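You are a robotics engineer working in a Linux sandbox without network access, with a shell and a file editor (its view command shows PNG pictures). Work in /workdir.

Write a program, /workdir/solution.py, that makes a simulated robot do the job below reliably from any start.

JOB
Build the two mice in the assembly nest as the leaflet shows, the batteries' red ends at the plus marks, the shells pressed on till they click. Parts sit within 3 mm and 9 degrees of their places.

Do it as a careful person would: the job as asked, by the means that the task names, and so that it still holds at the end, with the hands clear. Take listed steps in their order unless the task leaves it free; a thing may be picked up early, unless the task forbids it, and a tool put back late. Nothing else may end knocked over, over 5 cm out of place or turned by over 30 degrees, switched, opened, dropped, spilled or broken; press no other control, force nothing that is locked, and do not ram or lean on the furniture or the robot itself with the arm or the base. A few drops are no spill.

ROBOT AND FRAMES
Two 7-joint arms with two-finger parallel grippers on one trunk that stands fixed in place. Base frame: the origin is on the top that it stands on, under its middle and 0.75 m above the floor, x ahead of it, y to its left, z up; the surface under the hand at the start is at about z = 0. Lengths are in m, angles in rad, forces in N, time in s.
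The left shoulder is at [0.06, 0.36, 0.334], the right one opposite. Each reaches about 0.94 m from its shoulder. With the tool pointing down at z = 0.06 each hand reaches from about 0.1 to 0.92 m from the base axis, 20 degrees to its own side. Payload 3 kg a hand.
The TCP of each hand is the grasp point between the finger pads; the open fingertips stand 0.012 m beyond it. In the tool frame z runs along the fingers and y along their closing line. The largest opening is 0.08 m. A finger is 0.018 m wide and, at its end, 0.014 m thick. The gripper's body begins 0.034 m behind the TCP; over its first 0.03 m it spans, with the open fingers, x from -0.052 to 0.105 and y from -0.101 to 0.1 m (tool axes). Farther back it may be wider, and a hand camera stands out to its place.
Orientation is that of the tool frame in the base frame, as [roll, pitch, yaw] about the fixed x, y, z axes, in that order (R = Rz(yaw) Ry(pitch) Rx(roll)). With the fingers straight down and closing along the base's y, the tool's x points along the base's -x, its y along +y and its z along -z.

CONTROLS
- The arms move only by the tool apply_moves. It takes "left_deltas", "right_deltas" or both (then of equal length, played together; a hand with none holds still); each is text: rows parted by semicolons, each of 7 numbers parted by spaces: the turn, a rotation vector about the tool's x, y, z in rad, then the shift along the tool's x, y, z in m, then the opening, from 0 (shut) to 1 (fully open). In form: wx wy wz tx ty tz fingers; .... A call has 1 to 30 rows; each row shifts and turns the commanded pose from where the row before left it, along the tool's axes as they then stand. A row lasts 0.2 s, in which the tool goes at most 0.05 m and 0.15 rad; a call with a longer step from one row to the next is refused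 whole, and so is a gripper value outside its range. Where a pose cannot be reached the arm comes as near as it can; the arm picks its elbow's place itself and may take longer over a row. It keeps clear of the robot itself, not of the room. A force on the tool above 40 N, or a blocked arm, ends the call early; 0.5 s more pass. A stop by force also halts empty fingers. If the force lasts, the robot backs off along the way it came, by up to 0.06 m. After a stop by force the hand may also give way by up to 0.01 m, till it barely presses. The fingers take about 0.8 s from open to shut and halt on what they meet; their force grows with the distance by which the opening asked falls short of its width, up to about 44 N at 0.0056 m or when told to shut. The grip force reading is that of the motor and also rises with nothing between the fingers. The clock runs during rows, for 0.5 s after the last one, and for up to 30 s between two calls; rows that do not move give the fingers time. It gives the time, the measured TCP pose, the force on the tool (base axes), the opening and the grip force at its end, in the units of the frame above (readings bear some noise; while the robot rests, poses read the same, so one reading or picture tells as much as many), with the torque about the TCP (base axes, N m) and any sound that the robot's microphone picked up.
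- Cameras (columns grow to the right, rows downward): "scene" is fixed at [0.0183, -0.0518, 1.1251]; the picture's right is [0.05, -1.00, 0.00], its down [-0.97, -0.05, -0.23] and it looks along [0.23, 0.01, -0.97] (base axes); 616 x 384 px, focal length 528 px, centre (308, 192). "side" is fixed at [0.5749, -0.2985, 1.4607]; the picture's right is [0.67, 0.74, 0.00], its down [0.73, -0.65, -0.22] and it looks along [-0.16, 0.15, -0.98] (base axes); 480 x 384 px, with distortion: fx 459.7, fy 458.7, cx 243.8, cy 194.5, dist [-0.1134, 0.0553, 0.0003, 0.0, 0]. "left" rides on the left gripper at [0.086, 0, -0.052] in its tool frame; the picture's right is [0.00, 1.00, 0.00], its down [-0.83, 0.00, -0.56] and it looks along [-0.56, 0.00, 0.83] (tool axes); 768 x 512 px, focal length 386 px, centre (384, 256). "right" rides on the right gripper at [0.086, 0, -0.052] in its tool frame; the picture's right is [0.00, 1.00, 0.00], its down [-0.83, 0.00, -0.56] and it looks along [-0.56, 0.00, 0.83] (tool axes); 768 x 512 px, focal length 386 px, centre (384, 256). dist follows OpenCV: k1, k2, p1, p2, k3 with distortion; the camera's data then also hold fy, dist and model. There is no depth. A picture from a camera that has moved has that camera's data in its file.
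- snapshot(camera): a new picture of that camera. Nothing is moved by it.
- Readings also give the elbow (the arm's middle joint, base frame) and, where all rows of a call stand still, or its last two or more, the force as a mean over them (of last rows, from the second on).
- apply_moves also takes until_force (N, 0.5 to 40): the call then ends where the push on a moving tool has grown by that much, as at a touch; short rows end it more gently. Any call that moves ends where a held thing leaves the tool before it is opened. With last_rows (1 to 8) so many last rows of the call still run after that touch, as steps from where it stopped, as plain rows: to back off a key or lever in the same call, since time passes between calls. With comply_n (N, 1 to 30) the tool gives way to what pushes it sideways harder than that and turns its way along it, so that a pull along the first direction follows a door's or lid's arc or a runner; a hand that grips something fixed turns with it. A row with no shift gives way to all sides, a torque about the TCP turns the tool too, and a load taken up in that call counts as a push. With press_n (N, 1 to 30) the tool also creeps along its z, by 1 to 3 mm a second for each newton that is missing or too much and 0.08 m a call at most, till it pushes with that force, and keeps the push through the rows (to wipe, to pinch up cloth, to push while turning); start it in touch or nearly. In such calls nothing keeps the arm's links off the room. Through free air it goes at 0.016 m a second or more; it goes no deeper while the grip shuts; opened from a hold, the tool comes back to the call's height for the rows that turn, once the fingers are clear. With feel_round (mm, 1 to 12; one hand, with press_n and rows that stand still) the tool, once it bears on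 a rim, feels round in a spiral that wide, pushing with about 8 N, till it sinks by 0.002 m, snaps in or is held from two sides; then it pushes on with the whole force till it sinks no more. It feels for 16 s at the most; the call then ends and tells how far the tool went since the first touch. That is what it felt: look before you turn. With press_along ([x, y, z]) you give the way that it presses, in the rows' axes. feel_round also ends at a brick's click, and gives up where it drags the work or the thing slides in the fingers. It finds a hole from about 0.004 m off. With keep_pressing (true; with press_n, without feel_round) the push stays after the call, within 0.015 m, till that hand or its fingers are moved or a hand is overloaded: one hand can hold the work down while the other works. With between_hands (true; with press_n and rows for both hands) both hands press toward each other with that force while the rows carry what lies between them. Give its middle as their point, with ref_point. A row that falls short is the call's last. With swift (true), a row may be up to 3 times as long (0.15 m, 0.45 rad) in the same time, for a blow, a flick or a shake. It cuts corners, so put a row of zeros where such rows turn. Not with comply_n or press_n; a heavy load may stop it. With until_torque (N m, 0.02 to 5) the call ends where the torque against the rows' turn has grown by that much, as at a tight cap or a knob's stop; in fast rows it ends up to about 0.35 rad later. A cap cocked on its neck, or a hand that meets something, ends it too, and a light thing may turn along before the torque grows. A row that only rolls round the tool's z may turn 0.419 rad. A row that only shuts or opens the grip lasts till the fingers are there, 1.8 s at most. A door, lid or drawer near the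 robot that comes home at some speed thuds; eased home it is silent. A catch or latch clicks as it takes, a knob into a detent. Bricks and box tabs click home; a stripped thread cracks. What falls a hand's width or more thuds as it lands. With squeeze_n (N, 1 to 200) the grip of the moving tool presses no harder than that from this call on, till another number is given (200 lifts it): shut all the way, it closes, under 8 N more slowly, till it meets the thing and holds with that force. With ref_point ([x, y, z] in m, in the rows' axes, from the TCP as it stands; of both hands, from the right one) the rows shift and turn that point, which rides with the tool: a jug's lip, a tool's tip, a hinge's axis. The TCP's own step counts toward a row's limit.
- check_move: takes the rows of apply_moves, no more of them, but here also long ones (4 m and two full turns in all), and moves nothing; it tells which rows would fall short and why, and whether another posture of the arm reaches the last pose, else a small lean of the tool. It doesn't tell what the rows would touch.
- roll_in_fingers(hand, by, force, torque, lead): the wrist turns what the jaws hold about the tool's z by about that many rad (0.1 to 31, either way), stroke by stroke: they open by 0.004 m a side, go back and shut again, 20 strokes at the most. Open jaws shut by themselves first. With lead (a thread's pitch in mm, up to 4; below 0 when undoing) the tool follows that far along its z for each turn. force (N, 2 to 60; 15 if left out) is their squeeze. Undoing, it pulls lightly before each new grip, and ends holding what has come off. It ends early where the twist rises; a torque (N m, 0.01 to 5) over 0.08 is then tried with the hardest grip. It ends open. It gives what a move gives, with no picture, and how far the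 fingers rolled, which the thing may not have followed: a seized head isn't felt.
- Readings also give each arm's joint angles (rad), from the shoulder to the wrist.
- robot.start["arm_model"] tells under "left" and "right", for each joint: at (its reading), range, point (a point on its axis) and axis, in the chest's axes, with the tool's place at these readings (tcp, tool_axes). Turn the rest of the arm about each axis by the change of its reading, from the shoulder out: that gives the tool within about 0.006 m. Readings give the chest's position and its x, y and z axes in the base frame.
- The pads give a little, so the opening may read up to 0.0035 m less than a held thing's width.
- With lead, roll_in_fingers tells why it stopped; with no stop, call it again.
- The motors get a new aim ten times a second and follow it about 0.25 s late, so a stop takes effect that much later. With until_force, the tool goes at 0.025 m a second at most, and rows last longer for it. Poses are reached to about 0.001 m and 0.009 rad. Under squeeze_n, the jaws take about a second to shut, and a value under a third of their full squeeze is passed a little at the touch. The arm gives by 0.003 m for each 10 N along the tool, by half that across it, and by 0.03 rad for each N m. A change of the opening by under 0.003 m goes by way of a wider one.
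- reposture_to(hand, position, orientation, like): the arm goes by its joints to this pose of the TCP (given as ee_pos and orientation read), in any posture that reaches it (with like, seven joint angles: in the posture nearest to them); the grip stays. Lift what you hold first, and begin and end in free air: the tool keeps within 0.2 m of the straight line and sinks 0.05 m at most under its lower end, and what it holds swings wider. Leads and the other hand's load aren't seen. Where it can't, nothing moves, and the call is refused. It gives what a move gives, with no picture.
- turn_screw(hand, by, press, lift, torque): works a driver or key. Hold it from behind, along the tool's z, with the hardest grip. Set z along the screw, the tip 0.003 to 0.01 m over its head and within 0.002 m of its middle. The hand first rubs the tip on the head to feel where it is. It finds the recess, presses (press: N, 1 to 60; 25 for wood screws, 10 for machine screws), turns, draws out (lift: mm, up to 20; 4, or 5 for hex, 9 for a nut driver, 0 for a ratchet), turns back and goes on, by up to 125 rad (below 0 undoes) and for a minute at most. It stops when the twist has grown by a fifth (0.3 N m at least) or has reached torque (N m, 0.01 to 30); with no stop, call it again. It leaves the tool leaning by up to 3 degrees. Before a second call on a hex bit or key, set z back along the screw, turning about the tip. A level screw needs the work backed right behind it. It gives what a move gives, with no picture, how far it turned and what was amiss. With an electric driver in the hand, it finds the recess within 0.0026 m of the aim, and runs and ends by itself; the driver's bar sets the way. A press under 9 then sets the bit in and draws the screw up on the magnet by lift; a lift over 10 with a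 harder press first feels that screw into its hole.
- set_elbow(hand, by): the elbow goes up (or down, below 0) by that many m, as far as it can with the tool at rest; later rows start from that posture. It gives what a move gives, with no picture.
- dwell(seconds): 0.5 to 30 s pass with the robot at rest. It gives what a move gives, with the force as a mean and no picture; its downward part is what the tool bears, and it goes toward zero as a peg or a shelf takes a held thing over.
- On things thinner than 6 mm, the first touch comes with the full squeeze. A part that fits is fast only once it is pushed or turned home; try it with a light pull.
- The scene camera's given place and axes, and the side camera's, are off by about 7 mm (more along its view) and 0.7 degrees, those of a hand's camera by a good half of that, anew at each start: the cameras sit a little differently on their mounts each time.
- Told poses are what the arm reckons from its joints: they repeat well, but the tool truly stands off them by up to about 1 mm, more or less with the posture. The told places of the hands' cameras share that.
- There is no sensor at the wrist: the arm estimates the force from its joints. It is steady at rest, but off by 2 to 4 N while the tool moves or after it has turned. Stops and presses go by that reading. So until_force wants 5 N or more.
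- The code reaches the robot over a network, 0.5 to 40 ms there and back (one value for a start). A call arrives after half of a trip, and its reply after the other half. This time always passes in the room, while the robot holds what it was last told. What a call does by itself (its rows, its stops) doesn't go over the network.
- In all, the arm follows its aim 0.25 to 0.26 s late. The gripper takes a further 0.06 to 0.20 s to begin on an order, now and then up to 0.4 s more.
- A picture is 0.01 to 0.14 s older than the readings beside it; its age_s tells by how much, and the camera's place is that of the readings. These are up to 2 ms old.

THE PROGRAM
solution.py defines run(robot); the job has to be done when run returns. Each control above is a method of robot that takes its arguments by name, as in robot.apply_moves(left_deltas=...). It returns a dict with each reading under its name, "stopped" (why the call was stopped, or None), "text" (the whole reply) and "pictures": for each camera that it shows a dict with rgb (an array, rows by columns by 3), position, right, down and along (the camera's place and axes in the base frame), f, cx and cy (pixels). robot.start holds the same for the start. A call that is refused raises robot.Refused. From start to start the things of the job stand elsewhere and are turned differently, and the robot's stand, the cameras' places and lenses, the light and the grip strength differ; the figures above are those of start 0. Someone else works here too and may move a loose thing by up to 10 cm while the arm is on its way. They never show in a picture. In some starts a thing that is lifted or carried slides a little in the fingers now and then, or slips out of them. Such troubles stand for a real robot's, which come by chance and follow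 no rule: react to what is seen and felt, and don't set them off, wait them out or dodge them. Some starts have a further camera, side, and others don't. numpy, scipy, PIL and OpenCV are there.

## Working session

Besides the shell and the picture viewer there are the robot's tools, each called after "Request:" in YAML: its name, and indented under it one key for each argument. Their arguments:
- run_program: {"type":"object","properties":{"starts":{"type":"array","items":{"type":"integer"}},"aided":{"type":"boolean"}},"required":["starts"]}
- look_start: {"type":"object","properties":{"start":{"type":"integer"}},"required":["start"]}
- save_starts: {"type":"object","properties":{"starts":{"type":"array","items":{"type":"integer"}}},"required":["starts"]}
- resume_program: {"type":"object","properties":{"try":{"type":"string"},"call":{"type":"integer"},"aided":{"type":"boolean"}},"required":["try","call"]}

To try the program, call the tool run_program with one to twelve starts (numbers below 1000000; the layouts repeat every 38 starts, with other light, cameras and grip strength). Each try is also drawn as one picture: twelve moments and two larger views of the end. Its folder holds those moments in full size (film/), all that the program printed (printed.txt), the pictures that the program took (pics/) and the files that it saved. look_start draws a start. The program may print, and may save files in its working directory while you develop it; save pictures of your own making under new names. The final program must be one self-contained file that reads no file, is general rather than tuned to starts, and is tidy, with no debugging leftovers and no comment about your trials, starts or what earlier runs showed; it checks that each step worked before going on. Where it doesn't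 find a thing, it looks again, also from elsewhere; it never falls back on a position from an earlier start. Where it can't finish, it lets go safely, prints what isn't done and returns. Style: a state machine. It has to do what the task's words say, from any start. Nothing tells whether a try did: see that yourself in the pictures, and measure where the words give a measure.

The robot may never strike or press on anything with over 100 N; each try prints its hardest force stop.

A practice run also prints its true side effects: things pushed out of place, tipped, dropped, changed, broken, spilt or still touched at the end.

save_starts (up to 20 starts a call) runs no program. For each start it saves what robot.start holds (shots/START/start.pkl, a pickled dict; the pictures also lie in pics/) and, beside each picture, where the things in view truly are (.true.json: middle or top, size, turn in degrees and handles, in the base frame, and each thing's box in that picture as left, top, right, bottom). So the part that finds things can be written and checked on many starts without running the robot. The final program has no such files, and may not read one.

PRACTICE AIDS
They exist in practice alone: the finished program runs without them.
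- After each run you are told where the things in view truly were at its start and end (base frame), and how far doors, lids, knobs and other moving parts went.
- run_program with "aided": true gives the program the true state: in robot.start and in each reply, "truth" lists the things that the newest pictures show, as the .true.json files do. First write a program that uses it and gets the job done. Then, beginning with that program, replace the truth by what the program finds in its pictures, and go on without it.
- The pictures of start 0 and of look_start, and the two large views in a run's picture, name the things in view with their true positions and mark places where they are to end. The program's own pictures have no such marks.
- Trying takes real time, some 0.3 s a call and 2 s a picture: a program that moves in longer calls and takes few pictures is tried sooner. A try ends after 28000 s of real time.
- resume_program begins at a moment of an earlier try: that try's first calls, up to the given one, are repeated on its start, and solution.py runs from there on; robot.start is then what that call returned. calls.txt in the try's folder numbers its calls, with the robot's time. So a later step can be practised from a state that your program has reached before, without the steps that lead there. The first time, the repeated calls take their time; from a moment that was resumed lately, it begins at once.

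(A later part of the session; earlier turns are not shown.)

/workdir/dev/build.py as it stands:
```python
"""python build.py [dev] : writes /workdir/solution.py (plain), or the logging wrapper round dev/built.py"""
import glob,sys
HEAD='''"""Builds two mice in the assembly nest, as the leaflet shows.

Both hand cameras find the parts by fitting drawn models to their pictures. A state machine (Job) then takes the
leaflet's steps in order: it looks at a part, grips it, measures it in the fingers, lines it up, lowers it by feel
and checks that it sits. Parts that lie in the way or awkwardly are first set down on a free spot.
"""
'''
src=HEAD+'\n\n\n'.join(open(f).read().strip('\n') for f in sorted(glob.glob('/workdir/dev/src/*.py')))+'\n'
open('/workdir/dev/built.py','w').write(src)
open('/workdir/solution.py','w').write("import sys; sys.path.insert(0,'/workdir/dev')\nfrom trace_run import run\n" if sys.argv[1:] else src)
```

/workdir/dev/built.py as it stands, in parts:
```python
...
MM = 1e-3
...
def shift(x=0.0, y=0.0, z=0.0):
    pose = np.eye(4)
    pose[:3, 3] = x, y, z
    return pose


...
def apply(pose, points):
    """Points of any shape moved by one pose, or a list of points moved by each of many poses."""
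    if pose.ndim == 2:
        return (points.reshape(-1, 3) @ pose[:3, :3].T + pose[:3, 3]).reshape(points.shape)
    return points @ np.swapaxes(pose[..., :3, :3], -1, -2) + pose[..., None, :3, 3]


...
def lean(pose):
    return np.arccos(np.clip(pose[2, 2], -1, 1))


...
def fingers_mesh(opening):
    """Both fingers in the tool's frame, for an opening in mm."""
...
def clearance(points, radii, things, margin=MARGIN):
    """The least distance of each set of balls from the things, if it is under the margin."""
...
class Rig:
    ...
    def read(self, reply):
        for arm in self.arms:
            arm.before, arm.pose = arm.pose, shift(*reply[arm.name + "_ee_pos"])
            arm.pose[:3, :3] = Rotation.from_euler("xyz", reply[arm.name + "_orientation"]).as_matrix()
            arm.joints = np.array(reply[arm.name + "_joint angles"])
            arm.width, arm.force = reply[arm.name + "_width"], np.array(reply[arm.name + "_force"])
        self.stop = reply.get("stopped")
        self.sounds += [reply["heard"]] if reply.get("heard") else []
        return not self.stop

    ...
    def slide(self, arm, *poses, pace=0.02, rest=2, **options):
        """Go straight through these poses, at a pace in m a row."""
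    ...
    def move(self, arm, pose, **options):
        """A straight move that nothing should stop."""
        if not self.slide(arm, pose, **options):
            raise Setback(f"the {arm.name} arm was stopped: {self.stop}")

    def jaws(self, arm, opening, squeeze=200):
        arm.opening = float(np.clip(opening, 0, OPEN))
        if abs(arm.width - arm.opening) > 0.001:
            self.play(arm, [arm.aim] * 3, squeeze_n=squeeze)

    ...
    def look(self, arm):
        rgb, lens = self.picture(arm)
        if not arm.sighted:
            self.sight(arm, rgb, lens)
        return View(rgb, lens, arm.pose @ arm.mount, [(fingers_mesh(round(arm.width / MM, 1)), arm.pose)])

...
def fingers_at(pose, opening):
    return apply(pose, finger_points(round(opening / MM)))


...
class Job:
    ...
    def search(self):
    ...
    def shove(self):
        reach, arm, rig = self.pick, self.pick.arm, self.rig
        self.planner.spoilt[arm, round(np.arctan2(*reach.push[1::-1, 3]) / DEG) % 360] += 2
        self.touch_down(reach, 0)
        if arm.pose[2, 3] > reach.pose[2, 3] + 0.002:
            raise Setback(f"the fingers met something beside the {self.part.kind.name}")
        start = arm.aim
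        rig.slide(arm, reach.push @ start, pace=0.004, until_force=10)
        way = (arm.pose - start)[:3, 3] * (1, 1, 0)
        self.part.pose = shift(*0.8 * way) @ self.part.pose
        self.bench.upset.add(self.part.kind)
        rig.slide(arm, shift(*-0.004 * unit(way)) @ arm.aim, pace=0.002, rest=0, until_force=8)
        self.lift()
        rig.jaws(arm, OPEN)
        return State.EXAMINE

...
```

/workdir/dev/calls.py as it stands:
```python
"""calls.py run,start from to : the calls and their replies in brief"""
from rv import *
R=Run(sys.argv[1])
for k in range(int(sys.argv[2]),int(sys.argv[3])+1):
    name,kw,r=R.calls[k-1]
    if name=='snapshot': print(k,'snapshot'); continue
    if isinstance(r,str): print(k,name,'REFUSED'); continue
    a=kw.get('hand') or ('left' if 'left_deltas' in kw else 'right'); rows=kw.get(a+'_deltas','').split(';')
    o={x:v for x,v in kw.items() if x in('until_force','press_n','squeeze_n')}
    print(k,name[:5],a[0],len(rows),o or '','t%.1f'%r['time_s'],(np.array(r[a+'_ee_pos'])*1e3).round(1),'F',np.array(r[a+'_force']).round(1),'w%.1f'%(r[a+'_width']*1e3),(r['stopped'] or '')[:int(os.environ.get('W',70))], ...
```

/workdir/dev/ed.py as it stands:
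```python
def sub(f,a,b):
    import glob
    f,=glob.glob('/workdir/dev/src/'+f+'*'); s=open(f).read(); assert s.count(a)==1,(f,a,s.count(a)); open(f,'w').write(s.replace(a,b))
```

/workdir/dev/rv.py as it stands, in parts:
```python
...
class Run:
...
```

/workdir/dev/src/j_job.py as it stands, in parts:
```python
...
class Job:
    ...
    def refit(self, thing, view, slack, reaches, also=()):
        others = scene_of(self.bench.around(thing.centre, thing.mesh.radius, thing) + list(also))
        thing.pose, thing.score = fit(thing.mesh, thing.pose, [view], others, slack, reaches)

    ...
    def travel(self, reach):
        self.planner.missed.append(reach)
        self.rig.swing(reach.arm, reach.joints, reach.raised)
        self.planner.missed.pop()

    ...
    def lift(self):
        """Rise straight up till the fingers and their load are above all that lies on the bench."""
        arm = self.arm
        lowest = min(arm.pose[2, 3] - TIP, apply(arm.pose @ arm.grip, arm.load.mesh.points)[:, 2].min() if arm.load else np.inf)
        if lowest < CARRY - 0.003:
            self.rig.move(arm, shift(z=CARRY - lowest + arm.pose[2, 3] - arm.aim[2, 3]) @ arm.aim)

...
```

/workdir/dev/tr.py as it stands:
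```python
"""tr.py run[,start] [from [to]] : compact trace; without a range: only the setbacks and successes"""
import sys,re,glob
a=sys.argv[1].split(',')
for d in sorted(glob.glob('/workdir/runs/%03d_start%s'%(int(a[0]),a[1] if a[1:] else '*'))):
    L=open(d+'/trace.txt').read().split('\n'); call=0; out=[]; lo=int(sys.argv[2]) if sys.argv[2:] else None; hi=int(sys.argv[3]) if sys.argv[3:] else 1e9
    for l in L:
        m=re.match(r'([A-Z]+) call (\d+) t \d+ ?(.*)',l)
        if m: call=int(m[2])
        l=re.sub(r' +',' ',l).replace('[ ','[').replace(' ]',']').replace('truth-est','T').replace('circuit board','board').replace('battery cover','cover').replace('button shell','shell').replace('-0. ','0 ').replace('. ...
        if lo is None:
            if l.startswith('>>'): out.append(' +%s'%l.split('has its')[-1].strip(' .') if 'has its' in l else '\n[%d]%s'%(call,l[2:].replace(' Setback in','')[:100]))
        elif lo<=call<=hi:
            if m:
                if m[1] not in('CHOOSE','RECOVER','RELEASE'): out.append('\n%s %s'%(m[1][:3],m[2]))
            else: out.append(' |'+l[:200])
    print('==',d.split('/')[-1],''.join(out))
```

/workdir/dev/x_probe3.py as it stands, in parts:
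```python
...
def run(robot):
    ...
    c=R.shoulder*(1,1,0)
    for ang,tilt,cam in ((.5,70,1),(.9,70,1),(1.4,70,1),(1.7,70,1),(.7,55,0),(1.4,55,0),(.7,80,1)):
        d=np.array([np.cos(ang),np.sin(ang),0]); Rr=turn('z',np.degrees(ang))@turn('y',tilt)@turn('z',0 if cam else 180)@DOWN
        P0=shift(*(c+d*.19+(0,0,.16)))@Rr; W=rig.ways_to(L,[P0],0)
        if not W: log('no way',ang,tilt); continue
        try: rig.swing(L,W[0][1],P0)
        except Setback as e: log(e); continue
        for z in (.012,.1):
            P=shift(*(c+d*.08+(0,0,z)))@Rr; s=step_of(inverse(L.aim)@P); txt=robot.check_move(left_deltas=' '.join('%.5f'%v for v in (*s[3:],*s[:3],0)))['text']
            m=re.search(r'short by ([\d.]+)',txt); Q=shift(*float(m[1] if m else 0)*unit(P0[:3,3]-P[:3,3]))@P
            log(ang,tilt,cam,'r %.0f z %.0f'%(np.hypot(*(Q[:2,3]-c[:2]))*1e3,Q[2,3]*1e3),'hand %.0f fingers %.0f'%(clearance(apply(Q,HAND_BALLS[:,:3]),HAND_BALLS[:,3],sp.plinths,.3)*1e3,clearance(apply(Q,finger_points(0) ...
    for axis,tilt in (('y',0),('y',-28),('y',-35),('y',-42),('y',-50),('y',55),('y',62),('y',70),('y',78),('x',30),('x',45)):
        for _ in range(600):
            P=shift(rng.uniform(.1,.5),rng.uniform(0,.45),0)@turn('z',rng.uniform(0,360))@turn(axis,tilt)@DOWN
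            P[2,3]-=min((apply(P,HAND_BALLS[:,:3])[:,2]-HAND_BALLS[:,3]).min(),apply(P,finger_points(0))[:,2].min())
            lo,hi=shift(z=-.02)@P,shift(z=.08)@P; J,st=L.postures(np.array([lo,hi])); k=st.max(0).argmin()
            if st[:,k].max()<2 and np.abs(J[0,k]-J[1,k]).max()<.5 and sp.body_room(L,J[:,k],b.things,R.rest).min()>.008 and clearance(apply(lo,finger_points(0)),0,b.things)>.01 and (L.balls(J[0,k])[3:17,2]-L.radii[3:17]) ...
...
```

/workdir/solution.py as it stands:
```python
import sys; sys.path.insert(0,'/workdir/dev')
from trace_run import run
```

```bash
cd /workdir/dev; cat > e1.py <<'E'
from rv import *
import collections
cnt=collections.Counter()
for d in sorted(glob.glob('/workdir/runs/02[5-9]_start*')):
    R=Run(d)
    for k,(name,kw,r) in enumerate(R.calls,1):
        if isinstance(r,dict) and r.get('stopped'):
            s=r['stopped']; cnt[re.sub(r'[-\d.]+','#',s)[:110]]+=1 if True else 0
            m=re.search(r'at (\d+) N',s)
            if m and int(m[1])>=25:
                a=kw.get('hand') or ('left' if 'left_deltas' in kw else 'right')
                print(d[-12:],k,name[:5],a[0],len(kw.get(a+'_deltas','').split(';')),kw.get('until_force'),s[:24],m[0],(np.array(r[a+'_ee_pos'])*1e3).round(0),np.array(r[a+'_force']).round(0),np.array(r[a+'_joint angles']).round(2))
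for k,v in cnt.most_common(): print(v,k)
print(Run('29,52').calls[405][2].get('text','')[:900])
E
sed -i '1a import re' e1.py; python e1.py; ls ../runs/029_start52; grep -n "^406\|^ *406" -A1 ../runs/029_start52/calls.txt | cut -c1-300
```

```text
/026_start34 130 apply r 3 None stopped in row 1 (right  at 40 N [ 235. -557.   23.] [0. 0. 0.] [ 0.61  0.57 -0.94  2.84  0.09  0.49 -0.8 ]
/027_start17 435 apply r 1 None stopped in row 1 (right  at 40 N [ 624. -365.   15.] [-0. -0. -0.] [-0.24  0.7   0.19  2.35 -0.06 -0.38 -0.24]
028_start381 472 apply r 16 6 stopped in row 14 (right at 40 N [296. -94.  12.] [-1. -1. -1.] [ 0.85  0.35 -0.    2.8  -0.   -0.03  0.06]
/029_start43 64 apply r 9 7 stopped in row 9 (right  at 40 N [ 85. 182.  14.] [ 0.  0. -3.] [ 0.97  0.68  0.39  2.21 -1.17  0.16  0.73]
/029_start52 406 apply l 9 7 stopped in row 9 (left h at 40 N [327. 442.  14.] [-1.  1. -0.] [-0.39  0.25  0.06  2.88 -0.13  0.25 -3.09]
/029_start68 345 repos r 1 None stopped (right hand): th at 49 N [ 59. 229.  94.] [ 4. -8.  8.] [ 0.87  0.59  0.74  2.27  0.68 -0.02 -1.34]
397 stopped in row # (left hand): the force on the tool changed by as much as was asked; the commanded pose now li
335 stopped in row # (right hand): the force on the tool changed by as much as was asked; the commanded pose now l
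5 stopped (left hand): the held thing left the tool; the commanded pose is now the measured one
4 stopped (right hand): the held thing left the tool; the commanded pose is now the measured one
4 stopped in row # (right hand): the force on the tool passed its limit at # N (the readings are from after the 
3 stopped in row # (right hand): the held thing left the tool; the commanded pose is now the measured one
3 stopped in row # (left hand): the arm was blocked (arm near the robot's body); the commanded pose is now the m
1 stopped (left hand): the arm was blocked (arm near the robot's body); the commanded pose is now the measured o
1 stopped in row # (left hand): the held thing left the tool; the commanded pose is now the measured one
1 stopped in row # (left hand): the force on the tool passed its limit at # N (the readings are from after the s
1 stopped (right hand): the force on the tool passed its limit at # N (the readings are from after the stop) (ha
time_s: 781.0
left_ee_pos: [0.3266, 0.4416, 0.0143]
left_orientation: [3.14, 0.239, 0.248]
left_force: [-1.0, 1.4, -0.2]
left_mean force: [-1.01, 1.39, 3.51]
left_wrist_torque: [-0.26, 0.02, 0.04]
left_width: 0.0689
left_grip_force: 0.0
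left_joint angles: [-0.387, 0.251, 0.059, 2.885, -0.134, 0.246, -3.087]
left_elbow: [0.2079, 0.4149, 0.6198]
right_ee_pos: [0.3996, -0.3603, 0.5996]
right_orientation: [-3.138, 0.003, -3.138]
right_force: [4.8, -3.8, -1.2]
right_mean force: [4.32, -3.27, -1.11]
right_wrist_torque: [0.34, 0.43, -0.12]
right_width: 0.0795
right_grip_force: 0.2
right_joint angles: [0.002, -0.586, 0.0, 1.939, -0.003, 1.785, -0.002]
right_elbow: [-0.0459, -0.36, 0.6432]
left joints allow a turn about the tool's z of: [1.222, -6.109]
chest position: [-0.0, -0.0002, 0.3342]
chest axes: [[1.0, 0.0, 0.0], [0.0, 1.0, 0.0], [0.0, 0.0, 1.0]]
stops so far: 1, the hardest at 40 N
stopp
calls.txt
film
film.png
fits.pkl
pics
printed.txt
rec.pkl
solution.py
trace.txt
406:406 781.0 s apply_moves
407-407 782.3 s apply_moves
```

```bash
cd /workdir/dev; grep -n "PAD_EDGE" -B1 -A3 src/b_models.py | head -50; cat > e1.py <<'E'
from rv import *
import re
rows=[]
for d in sorted(glob.glob('/workdir/runs/02[5-9]_start*')):
    R=Run(d)
    for k,(name,kw,r) in enumerate(R.calls,1):
        if name!='apply_moves' or not isinstance(r,dict): continue
        a='left' if 'left_deltas' in kw else 'right'
        p=shift(*r[a+'_ee_pos']); p[:3,:3]=Rotation.from_euler('xyz',r[a+'_orientation']).as_matrix()
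        low=fingers_at(p,r[a+'_width'])[:,2].min()*1e3
        hit='its limit' in (r['stopped'] or '')
        if hit or (low<2.5 and kw.get('until_force')==7): rows.append((low,180-lean(p)/DEG,hit,d[-11:],k,r[a+'_force'][2],r[a+'_joint angles'][5],(r['stopped'] or '')[30:70]))
rows.sort()
print(len(rows))
for i,r in enumerate(rows):
    if r[2] or i<25: print(i,'low %.1f tilt %.0f %d %s %d Fz %.1f q6 %.2f %s'%r)
E
python e1.py
```

```text
134-
135:PAD_EDGE = np.array([(-8.65, -5.35), (-8.55, 8.5), (-7.75, 10.6), (-5, 12), (5, 12), (7.75, 10.6), (8.55, 8.5), (8.65, -5.35)])
136-
137-
138-@functools.lru_cache(maxsize=64)
--
140-    """Both fingers in the tool's frame, for an opening in mm."""
141:    finger = loft([np.c_[PAD_EDGE[:, 0], np.full(8, y), PAD_EDGE[:, 1]] for y in (-0.1, 9.45, 14.35)], ["rubber", "finger"])
142-    finger += loft([level(oblong(0, y, wide, 7.7), z)
143-                    for y, wide, z in ((21.05, 21.1, -45), (21.05, 21.1, -22.35), (12, 17.2, -5.35))], "finger")
144-    finger = moved(finger, shift(y=opening / 2))
302
0 low 0.2 tilt 0 0 027_start20 38 Fz -1.5 q6 0.39 
1 low 0.2 tilt 0 0 029_start46 59 Fz 0.8 q6 0.45 
2 low 0.3 tilt 1 1 28_start381 472 Fz -0.8 q6 -0.03 : the force on the tool passed its limit
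3 low 0.3 tilt 0 0 029_start46 33 Fz -0.2 q6 0.06 
4 low 0.3 tilt 0 0 027_start20 63 Fz -0.3 q6 0.40 
5 low 0.5 tilt 8 0 28_start380 465 Fz -0.6 q6 0.15 
6 low 0.5 tilt 0 0 029_start50 191 Fz -0.3 q6 0.04 
7 low 0.5 tilt 0 0 28_start387 59 Fz 0.5 q6 0.59 
8 low 0.6 tilt 0 0 029_start50 502 Fz -1.6 q6 0.93 
9 low 0.6 tilt 0 0 029_start46 534 Fz -0.8 q6 0.09 
10 low 0.6 tilt 2 0 28_start386 701 Fz 0.5 q6 0.06 
11 low 0.6 tilt 16 0 /025_start1 525 Fz 0.1 q6 0.04 
12 low 0.6 tilt 0 0 029_start68 82 Fz -0.5 q6 -0.01 
13 low 0.6 tilt 7 0 28_start380 119 Fz -2.1 q6 0.25 
14 low 0.7 tilt 0 0 027_start28 473 Fz 0.0 q6 0.30 
15 low 0.7 tilt 0 0 029_start42 313 Fz -0.7 q6 0.41 
16 low 0.7 tilt 0 0 026_start33 120 Fz 0.2 q6 0.24 
17 low 0.7 tilt 0 0 029_start49 84 Fz 0.2 q6 0.24 
18 low 0.7 tilt 0 0 27_start380 123 Fz -1.0 q6 0.07 
19 low 0.7 tilt 0 0 /025_start3 62 Fz 0.6 q6 0.28 
20 low 0.7 tilt 0 0 28_start386 156 Fz 0.9 q6 0.38 
21 low 0.7 tilt 0 0 28_start381 142 Fz 1.0 q6 -0.01 
22 low 0.8 tilt 1 0 28_start386 920 Fz 0.3 q6 0.24 
23 low 0.8 tilt 1 0 /025_start3 488 Fz 0.6 q6 0.59 
24 low 0.8 tilt 1 0 /028_start9 282 Fz 1.6 q6 0.06 
56 low 0.9 tilt 14 1 029_start43 64 Fz -3.2 q6 0.16  the force on the tool passed its limit 
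158 low 1.4 tilt 14 1 029_start52 406 Fz -0.2 q6 0.25 the force on the tool passed its limit a
259 low 1.9 tilt 29 1 027_start17 435 Fz -0.5 q6 -0.38  the force on the tool passed its limit 
301 low 10.0 tilt 38 1 026_start34 130 Fz 0.3 q6 0.49  the force on the tool passed its limit 
```

```bash
cd /workdir/dev; W=120 Q=1 python calls.py 29,68 337 356; python tr.py 29,68 325 360 | cut -c1-220; cat > e1.py <<'E'
from rv import *
R=Run('29,68')
t=R.calls[341][2]['text']; print([l for l in t.split('\n') if 'stop' in l or 'short' in l or 'row' in l])
print(R.calls[341][1])
E
python e1.py | cut -c1-900
```

```text
337 repos r 1  t602.2 [427.8  98.7 341.4] F [1.7 0.8 0.5] w31.0   [ 0.49  0.01  0.34  2.1   0.4   0.85 -0.73]
338 repos r 1  t604.2 [ 47.5 229.8  90.9] F [3.9 4.6 0.4] w31.0   [ 0.91  0.61  0.74  2.28  0.73 -0.11 -1.41]
339 apply r 4 {'until_force': 10} t606.3 [ 47.6 229.8  63.9] F [-0.8 -0.2 -0.2] w31.0   [ 0.9   0.71  0.75  2.26  0.7  -0.17 -1.43]
340 snapshot
341 apply r 5 {'until_force': 10} t608.4 [ 47.3 229.8  46.8] F [-0.3 -1.2 -0.4] w31.0   [ 0.89  0.77  0.75  2.24  0.67 -0.2  -1.44]
342 apply r 9 {'until_force': 7} t609.1 [ 47.3 229.8  46.9] F [-0.1 -0.1  0. ] w31.0   [ 0.89  0.77  0.75  2.24  0.67 -0.2  -1.44]
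343 apply r 4  t610.5 [ 47.9 230.1  84.2] F [ 0.4  1.  -1.7] w31.0   [ 0.9   0.64  0.75  2.27  0.7  -0.12 -1.39]
344 apply r 3 {'squeeze_n': 200} t612.0 [ 41.5 226.   83.9] F [-10.7 -10.8   4.5] w77.5   [ 0.9   0.64  0.76  2.29  0.7  -0.13 -1.39]
345 repos r 1  t615.5 [ 59.3 229.3  94.5] F [ 4.2 -8.3  8. ] w74.2 stopped (right hand): the force on the tool passed its limit at 49 N (the readings are from after the stop) (hand on the  [ 0.87  0.59  0.74  2.27  0.68 -0.02 -1.34]
346 apply r 3 {'squeeze_n': 200} t617.5 [ 47.5 227.4  89.6] F [-17.2  -2.7  -6.3] w77.5   [ 0.88  0.6   0.74  2.27  0.66  0.   -1.34]
347 repos r 1  t623.0 [431.4  79.6 333.6] F [-0.3 -0.8  0.2] w79.9   [ 0.49  0.01  0.32  2.1   0.33  0.9  -0.67]
348 repos r 1  t625.1 [ 399.1 -359.5  600.5] F [-2.5 -3.2 -1.6] w79.9   [ 0.   -0.59 -0.    1.94  0.    1.78  0.  ]
349 repos l 1  t627.4 [353.5 206.9 365.7] F [ 0.5 -0.3 -1.8] w79.9   [-0.   -0.36  0.41  2.29  0.13  1.73  0.06]
350 repos l 1  t628.6 [299.5 175.9 199. ] F [ 0.3  0.3 -1.7] w79.9   [ 0.11 -0.12  0.52  2.54  0.08  1.36 -0.08]
351 repos l 1  t630.4 [ 82.2 170.5  89.9] F [ 0.4  0.8 -3.9] w79.9   [0.19 0.22 1.03 2.79 0.   1.12 0.24]
352 snapshot
353 repos l 1  t635.6 [234.  237.8 157.7] F [-1.2 -0.2 -3.3] w79.9   [-0.09 -0.04  0.75  2.69 -0.02  1.42  0.12]
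354 repos l 1  t637.0 [344.8 130.3 307.2] F [-0.5  0.9 -4.2] w79.9   [ 0.22 -0.18  0.51  2.29 -0.06  1.58  0.17]
355 repos l 1  t638.7 [399.7 360.9 600.2] F [ 0.4  0.1 -0.5] w79.9   [-0.01 -0.58  0.    1.93  0.    1.79 -0.01]
356 apply r 3 {'squeeze_n': 200} t641.0 [ 400.1 -359.9  599.9] F [-2.9 -2.6 -1.1] w31.0   [ 0.   -0.58 -0.    1.94 -0.    1.78  0.  ]
== 029_start68 
EXA 326 | found receiver 1.53 pic 65
PLA 332 | pick right grip 104 cost 3.1 total 10.8 gap 12 [46.1 232.5 9.1] ['white'] [0.9 0.6 0.7 2.3 0.8 -0.1 -1.5] T [-0.1 -0.5 -0.1] tilt 0/0
GRA 332 | refit receiver [0 0.2 0 0 0.1 0.2] 0.88 pic 66 T [-0.3 -0.6 -0.1] tilt 0/0 |>> Setback in GRASP: the fingers met something 28 mm above the receiver
EXA 344 | call 345 reposture_to stopped (right hand): the force on the tool passed its limit at 49 N (the readings are from after the stop) (hand on the robot's body); the commanded pose is now the measured on |>> Setbac
EXA 346 | found receiver 1.54 pic 67
PLA 352 | pick right grip 104 cost 3.1 total 12.8 gap 12 [46.1 232.6 9.1] ['white'] [0.9 0.6 0.7 2.3 0.8 -0.1 -1.5] T [-0.1 -0.6 -0.1] tilt 0/0
GRA 352 | refit receiver [0.2 0 -0.1 0 0 0.3] 0.87 pic 68 T [-0.2 -0.5 -0.1] tilt 0/0
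["right hand out of reach, approached as far as the arm can: row 1 (row 1: the arm would meet the robot's body; short by 0.004 m and 0.0 rad)"]
{'right_deltas': '-0.0000000 -0.0000000 0.0000000 0.0021224 -0.0000000 0.0033905 0.3916369; -0.0000000 -0.0000000 0.0000000 0.0021224 -0.0000000 0.0033905 0.3916369; -0.0000000 -0.0000000 -0.0000000 0.0021224 -0.0000000 0.0033905 0.3916369; -0.0000000 -0.0000000 -0.0000000 0.0021224 -0.0000000 0.0033905 0.3916369; -0.0000000 0.0000000 0.0000000 0.0021224 -0.0000000 0.0033905 0.3916369; -0.0000000 0.0000000 0.0000000 0.0021224 -0.0000000 0.0033905 0.3916369; -0.0000000 0.0000000 0.0000000 0.0021224 -0.0000000 0.0033905 0.3916369; 0.0000000 -0.0000000 0.0000000 0.0000000 -0.0000000 0.0000000 0.3916369; 0.0000000 -0.0000000 0.0000000 0.0000000 -0.0000000 0.0000000 0.3916369', 'until_force': 7}
```

```bash
cd /workdir/dev; cat > e1.py <<'E'
from ed import sub
sub('f_','''    def swing(self, arm, joints, pose=None):''','''    def open_up(self, arm):
        """Take the fingers out of the camera's view, if there is room for that."""
        if self.space.admits(fingers_at(arm.pose, OPEN)):
            self.jaws(arm, OPEN)

    def swing(self, arm, joints, pose=None):''')
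sub('e_','''    def body_room(self''','''    def admits(self, points):
        return clearance(points, 0, self.fixed + self.tall + self.berths) > 0.012

    def body_room(self''')
blk='''@functools.cache
def finger_points(opening):
    mesh = fingers_mesh(opening)
    points = np.vstack([np.linspace(a, b, int(np.linalg.norm(b - a) / 0.003) + 2) for a, b in mesh.points[mesh.edges]])
    return np.unique(points[points[:, 2] > -0.036].round(4), axis=0)


def fingers_at(pose, opening):
    return apply(pose, finger_points(round(opening / MM)))


'''
sub('i_',blk,'')
sub('e_','class Space:',blk+'class Space:')
sub('j_','''            self.rig.move(arm, shift(z=max(0.38 - arm.pose[2, 3], 0)) @ arm.aim, pace=0.04, rest=0)
            self.rig.jaws(arm, OPEN)
''','''            self.rig.move(arm, shift(z=max(0.38 - arm.pose[2, 3], 0)) @ arm.aim, pace=0.04, rest=0)
''')
sub('j_','''        self.planner.spoilt[arm] -= 1
        return self.rig.look(arm)''','''        self.planner.spoilt[arm] -= 1
        self.rig.open_up(arm)
        return self.rig.look(arm)''')
sub('j_','''        self.rig.jaws(self.arm, OPEN)
        if set(''','''        if set(''')
sub('j_','''        self.lift()
        rig.jaws(arm, OPEN)
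''','''        self.lift()
''')
sub('j_','''        cramped = clearance(fingers_at(hover, OPEN), 0, self.space.fixed + self.space.tall + self.space.berths) < 0.012
        rig.jaws(arm, opening if cramped else OPEN)
        self.travel(pick)
''','''        self.travel(pick, OPEN if self.space.admits(fingers_at(hover, OPEN)) else opening)
''')
sub('j_','''        self.rig.jaws(arm, OPEN)
        view = self.rig.look(arm)
        self.refit(put.host''','''        self.rig.open_up(arm)
        view = self.rig.look(arm)
        self.refit(put.host''')
sub('j_','the fingers met something {(arm','the fingers stopped {(arm')
E
python e1.py; grep -n "self.travel\|jaws(" src/j_job.py; python tr.py 29,45 0 2000 | grep -n "shell\|cover" | cut -c1-200 | tail -24
```

```text
231:        rig.jaws(arm, reach.gap)
232:        self.travel(reach)
244:        self.travel(pick, OPEN if self.space.admits(fingers_at(hover, OPEN)) else opening)
264:            rig.jaws(arm, 0, 4)
265:        rig.jaws(arm, 0, part.kind.squeeze)
268:            rig.jaws(arm, opening)
319:        self.travel(put)
362:        self.rig.jaws(arm, arm.width + gap)
2:SUR 0 | refit nest [-1 0.1 -0.1 -0.1 0 0.1] 0.74 pic 7  | found battery 1.46 pic 7 | things nest 0.74; leaflet 1.19; holder 1.16; holder 1.15; board 1.16; board 0.83; white cover 1.61; white shell 1
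31:EXA 119 | found holder 0.98; board 1.30; white shell 1.39; wheel 1.04 pic 27
38:EXA 146 | found holder 0.91; board 1.21; blue cover 1.37; wheel 1.10 pic 32
47:EXA 180 | found holder 1.22; white shell 1.43; wheel 1.12 pic 39
53:EXA 204 | found holder 1.20; white shell 1.42; wheel 1.13 pic 43
106:EXA 411 | found holder 1.33; white shell 1.43; receiver 1.63 pic 80
113:EXA 439 | found holder 1.25; white shell 1.56; white cover 1.56 pic 85
115:GRA 445 | refit white shell [-0.1 0 0 0.1 0.4 0] 0.69 pic 86 T [0 -0.1 -0.2] tilt 0/0
119:CHE 464 | refit white base [0.6 -1.3 0.1 -0.2 -0.1 -0.9] 0.35 pic 89 T [0.6 0.1 -9.9] tilt 0/0 | refit white shell [1.3 -0.5 0.4 -0.2 0.1 1.9] 0.59 pic 89 T [-1.1 -0.2 0.6] tilt 0/0
121:CHE 475 | refit white base [0.2 1 -0.2 0 -0.1 0.6] 0.49 pic 90 T [0.3 0.1 -9.7] tilt 0/0 |>> The white mouse has its white shell.
122:EXA 478 | found blue shell 1.54 pic 91
124:GRA 485 | refit blue shell [0.2 -0.2 -0.2 -0.3 0.1 -0.5] 0.47 pic 92 T [0.1 -0.1 -0] tilt 0/0
128:CHE 505 | refit blue base [0.4 0.1 -0.2 0 -0.1 -0.2] 0.46 pic 95 T [-0.3 -0.2 -9.9] tilt 0/0 | refit blue shell [1.1 0.1 0.1 -0.1 0 0.3] 0.48 pic 95 T [-0.8 -0.6 0.8] tilt 0/0
130:CHE 515 | refit blue base [0.2 0 -0.1 0.1 0.1 -0.1] 0.36 pic 96 T [-0.5 -0.2 -9.9] tilt 0/0 |>> The blue mouse has its blue shell.
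131:EXA 518 | found white cover 1.61 pic 97
133:GRA 523 | refit white cover [0.2 -0.4 0.2 0 0 -0.1] 0.86 pic 98 T [0.2 0.3 -0.7] tilt 0/1
137:CHE 542 | refit white base [0.8 -1 -0.3 -0.1 0.2 0.8] 0.59 pic 101 T [-0.6 0.3 -10.1] tilt 0/0 | refit white cover [-0.3 -0.4 1.5 -0.1 -0.1 -1.5] 0.60 pic 101 T [0.4 0.6 0.1] tilt 0/0
139:CHE 553 | refit white base [0.3 -0.2 -0.5 -0.2 0.1 1.1] 0.53 pic 102 T [-1 0.4 -9.7] tilt 0/0 |>> The white mouse has its white cover.
140:EXA 556 | found blue cover 1.67 pic 103
142:GRA 562 | refit blue cover [-0.8 0.1 0.1 0 -0.1 -0.2] 0.44 pic 104 T [-0.4 -1 -0.4] tilt 0/0
146:EXA 583 | found holder 1.17; blue cover 1.71 pic 107
148:GRA 587 | refit blue cover [-0.5 -0.3 -0.1 0.1 -0.2 -0.2] 0.56 pic 108 T [0.5 -0.8 -0.2] tilt 0/0
152:CHE 610 | refit blue base [-0.4 0.3 0.4 0 -0.1 -0.2] 0.40 pic 111 T [0.3 -0.2 -10.7] tilt 0/0 |>> The blue mouse has its blue cover.
```

```bash
cd /workdir/dev; cat > e1.py <<'E'
from ed import sub
sub('j_','''        self.travel(pick, OPEN if self.space.admits(fingers_at(hover, OPEN)) else opening)
''','''        rig.jaws(arm, OPEN if self.space.admits(fingers_at(hover, OPEN)) else opening)
        self.travel(pick)
''')
E
python e1.py; W=60 python calls.py 29,45 458 477; W=60 python calls.py 29,45 500 516;  W=60 python calls.py 29,45 537 554; W=60 python calls.py 29,45 604 612
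```

```text
458 apply l 3 {'until_force': 10} t851.0 [ 374.  -304.    74.5] F [ 0.6 -0.3  1. ] w55.9   
459 snapshot
460 apply l 8 {'until_force': 8} t854.8 [ 375.3 -303.9   49.6] F [-0.1 -0.7  0.8] w55.9   
461 apply l 16 {'until_force': 6} t858.3 [ 374.8 -305.5   40.7] F [-0.8 -0.4  1.6] w55.9 stopped in row 15 (left hand): the force on the tool changed  
462 apply l 16 {'until_force': 22} t862.1 [ 375.9 -306.7   38.2] F [-1.8  3.8 19.5] w55.9   
463 apply l 3 {'squeeze_n': 200} t864.4 [ 375.8 -306.6   38.5] F [ 0.9  0.7 -0.9] w63.8   
464 apply l 3  t865.5 [ 375.1 -304.4   35.7] F [ 0.8  0.6 -3.2] w63.8   
465 apply l 4  t866.9 [ 374.9 -304.6   60.5] F [ 0.8 -0.6 -2.2] w63.8   
466 apply l 3 {'squeeze_n': 200} t868.4 [ 374.9 -304.6   60.4] F [ 0.7 -0.5 -2.1] w79.8   
467 snapshot
468 apply l 4  t870.4 [ 374.1 -304.9   84. ] F [ 1.9  0.8 -1.2] w79.8   
469 apply l 3 {'squeeze_n': 200} t872.5 [ 374.2 -304.8   83.8] F [ 1.6  0.9 -1.2] w12.5   
470 repos l 1  t875.4 [ 380.7 -305.2   98.8] F [-1.9  1.6 -1.7] w12.5   
471 repos l 1  t878.3 [ 386.3 -305.9  114. ] F [-2.1  4.  -0.1] w12.5   
472 apply l 4 {'until_force': 10} t880.5 [ 386.2 -305.6   81.1] F [-0.8 -1.2  2.8] w12.5   
473 apply l 22 {'until_force': 7} t885.0 [ 386.7 -306.8   68.5] F [0.  0.8 0.9] w12.2 stopped in row 19 (left hand): the force on the tool changed  
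474 apply l 21 {'until_force': 20} t888.4 [ 386.3 -306.7   67.4] F [ 0.6 -0.2  3.5] w12.2 stopped in row 14 (left hand): the force on the tool changed snap 
475 apply l 1  t889.2 [ 386.3 -306.5   71.4] F [ 0.6 -0.3 -1.6] w12.5   
476 apply l 4  t890.6 [ 386.2 -305.9   96.4] F [ 0.5  0.6 -2.7] w12.5   
477 apply l 3 {'squeeze_n': 200} t892.3 [ 386.2 -305.7   96.3] F [ 0.   0.  -1.2] w79.8   
500 snapshot
501 apply r 8 {'until_force': 8} t938.9 [ 376.  -415.    50.1] F [-0.6 -2.2  2.4] w55.9   
502 apply r 17 {'until_force': 6} t942.3 [ 377.1 -414.9   40.7] F [0.8 0.8 0.4] w55.9 stopped in row 15 (right hand): the force on the tool change  
503 apply r 15 {'until_force': 22} t945.2 [ 377.7 -414.9   38.8] F [0.  1.  4.1] w55.9 stopped in row 11 (right hand): the force on the tool change  
504 apply r 3 {'squeeze_n': 200} t946.6 [ 377.6 -414.9   37.9] F [0.3 0.7 0.2] w63.8   
505 apply r 3  t947.8 [ 376.2 -414.8   47.4] F [ 0.4  1.2 -1.7] w63.8   
506 apply r 4  t949.1 [ 376.8 -415.    72.9] F [ 1.  -0.3 -2.6] w63.8   
507 apply r 3 {'squeeze_n': 200} t950.7 [ 376.8 -415.    72.9] F [ 1.  -0.6 -2.4] w79.8   
508 snapshot
509 apply r 3  t952.3 [ 376.8 -415.2   83. ] F [-0.8  1.6 -1.6] w79.8   
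510 apply r 3 {'squeeze_n': 200} t954.1 [ 376.8 -415.2   82.9] F [-0.1  1.4 -2. ] w12.2   
511 repos r 1  t956.9 [ 382.3 -415.1   98. ] F [ 2.4  1.3 -1.2] w12.2   
512 repos r 1  t959.8 [ 387.5 -415.   114.6] F [ 3.   1.1 -1.8] w12.2   
513 apply r 4 {'until_force': 10} t962.0 [ 388.2 -415.2   81.5] F [ 0.2 -1.6  0.9] w12.2   
514 apply r 23 {'until_force': 7} t965.9 [ 388.3 -415.5   68.5] F [-0.2  0.4  0.2] w12.2 stopped in row 16 (right hand): the force on the tool change snap 
515 apply r 1  t966.7 [ 388.2 -415.3   72.6] F [-0.8  1.1 -0.9] w12.2   
516 apply r 4  t968.0 [ 387.7 -415.6   97.8] F [-0.1  2.1 -0.3] w12.2   
537 snapshot
538 apply l 9 {'until_force': 8} t1008.0 [ 356.8 -304.8   49.8] F [-0.4 -0.7 -0.9] w56.2   
539 apply l 16 {'until_force': 6} t1011.5 [ 356.  -306.5   41. ] F [-0.3  0.4  0.3] w56.2 stopped in row 15 (left hand): the force on the tool changed  
540 apply l 16 {'until_force': 22} t1015.0 [ 356.5 -306.8   40.3] F [1.2 1.3 3.4] w56.2 stopped in row 14 (left hand): the force on the tool changed  
541 apply l 3 {'squeeze_n': 200} t1016.4 [ 356.  -305.9   38.9] F [1.3 0.4 1. ] w64.2   
542 apply l 3  t1017.5 [ 355.8 -305.4   48.4] F [ 0.7  0.7 -1.5] w64.2   
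543 apply l 4  t1018.9 [ 356.1 -305.9   73.5] F [ 1.1  0.4 -1.4] w64.2   
544 apply l 3 {'squeeze_n': 200} t1020.5 [ 356.1 -305.9   73.5] F [ 1.1  0.3 -1.2] w80.2   
545 snapshot
546 apply l 3  t1022.0 [ 355.9 -305.7   82.4] F [ 0.1  0.  -1.1] w80.2   
547 apply l 3 {'squeeze_n': 200} t1023.8 [ 355.9 -305.7   82.3] F [-0.1  0.  -0.7] w12.2   
548 repos l 1  t1026.6 [ 349.8 -306.1   97.9] F [-1.5  2.8  1. ] w12.2   
549 repos l 1  t1029.4 [ 344.1 -306.7  113. ] F [-1.5  3.3  2.3] w12.2   
550 apply l 4 {'until_force': 10} t1031.7 [ 343.7 -306.7   80.7] F [-1.3  0.   0.5] w12.2   
551 apply l 22 {'until_force': 7} t1035.7 [ 343.7 -307.3   69.3] F [-0.1 -0.4  2. ] w12.2 stopped in row 17 (left hand): the force on the tool changed  
552 apply l 20 {'until_force': 20} t1039.1 [ 343.6 -307.4   67.8] F [0.4 0.  4. ] w12.2 stopped in row 14 (left hand): the force on the tool changed snap 
553 apply l 1  t1039.9 [ 343.7 -307.4   71.7] F [ 0.1 -0.5 -0.8] w12.2   
554 apply l 4  t1041.3 [ 343.4 -307.    97. ] F [ 0.3  0.3 -1.6] w12.2   
604 apply r 3 {'until_force': 10} t1134.8 [ 357.1 -414.5   75. ] F [ 0.4 -1.5  0.4] w56.2   
605 snapshot
606 apply r 8 {'until_force': 8} t1139.0 [ 356.4 -415.5   50.3] F [-0.7  0.9 -0.5] w56.2   
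607 apply r 16 {'until_force': 6} t1142.2 [ 356.9 -415.1   41. ] F [-1.1 -0.5  0.1] w56.2 stopped in row 13 (right hand): the force on the tool change  
608 apply r 15 {'until_force': 22} t1144.8 [ 357.1 -414.9   39.5] F [1.  0.7 3.9] w56.2 stopped in row 10 (right hand): the force on the tool change snap 
609 apply r 3 {'squeeze_n': 200} t1146.4 [ 356.5 -414.2   38.6] F [1.2 1.9 0.4] w64.2   
610 apply r 3  t1147.6 [ 356.9 -414.7   48.6] F [ 1.7  1.8 -0.1] w64.2   
611 apply r 4  t1148.9 [ 356.9 -414.4   73.7] F [2.  0.1 0.3] w64.2   
612 apply r 3 {'squeeze_n': 200} t1150.2 [ 356.9 -414.4   73.6] F [2.4 0.7 0.3] w80.2   
```

```bash
cd /workdir/dev; cat > e1.py <<'E'
from ed import sub
sub('j_','''        arm = self.arm
        self.part.pose = arm.pose @ arm.grip
        self.bench.things.append(self.part)
''','''        arm = self.arm
        push = arm.pose[2, 3] - arm.aim[2, 3]
        if push > 0.002:
            self.rig.slide(arm, shift(z=push - MM) @ arm.aim, pace=0.005)
        self.part.pose = arm.pose @ arm.grip
        self.bench.things.append(self.part)
''')
E
python e1.py; python build.py dev; (timeout 500 python t_plan.py 13 2>&1 | tail -5 | cut -c1-250)
```

```text
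13 12s nest
```

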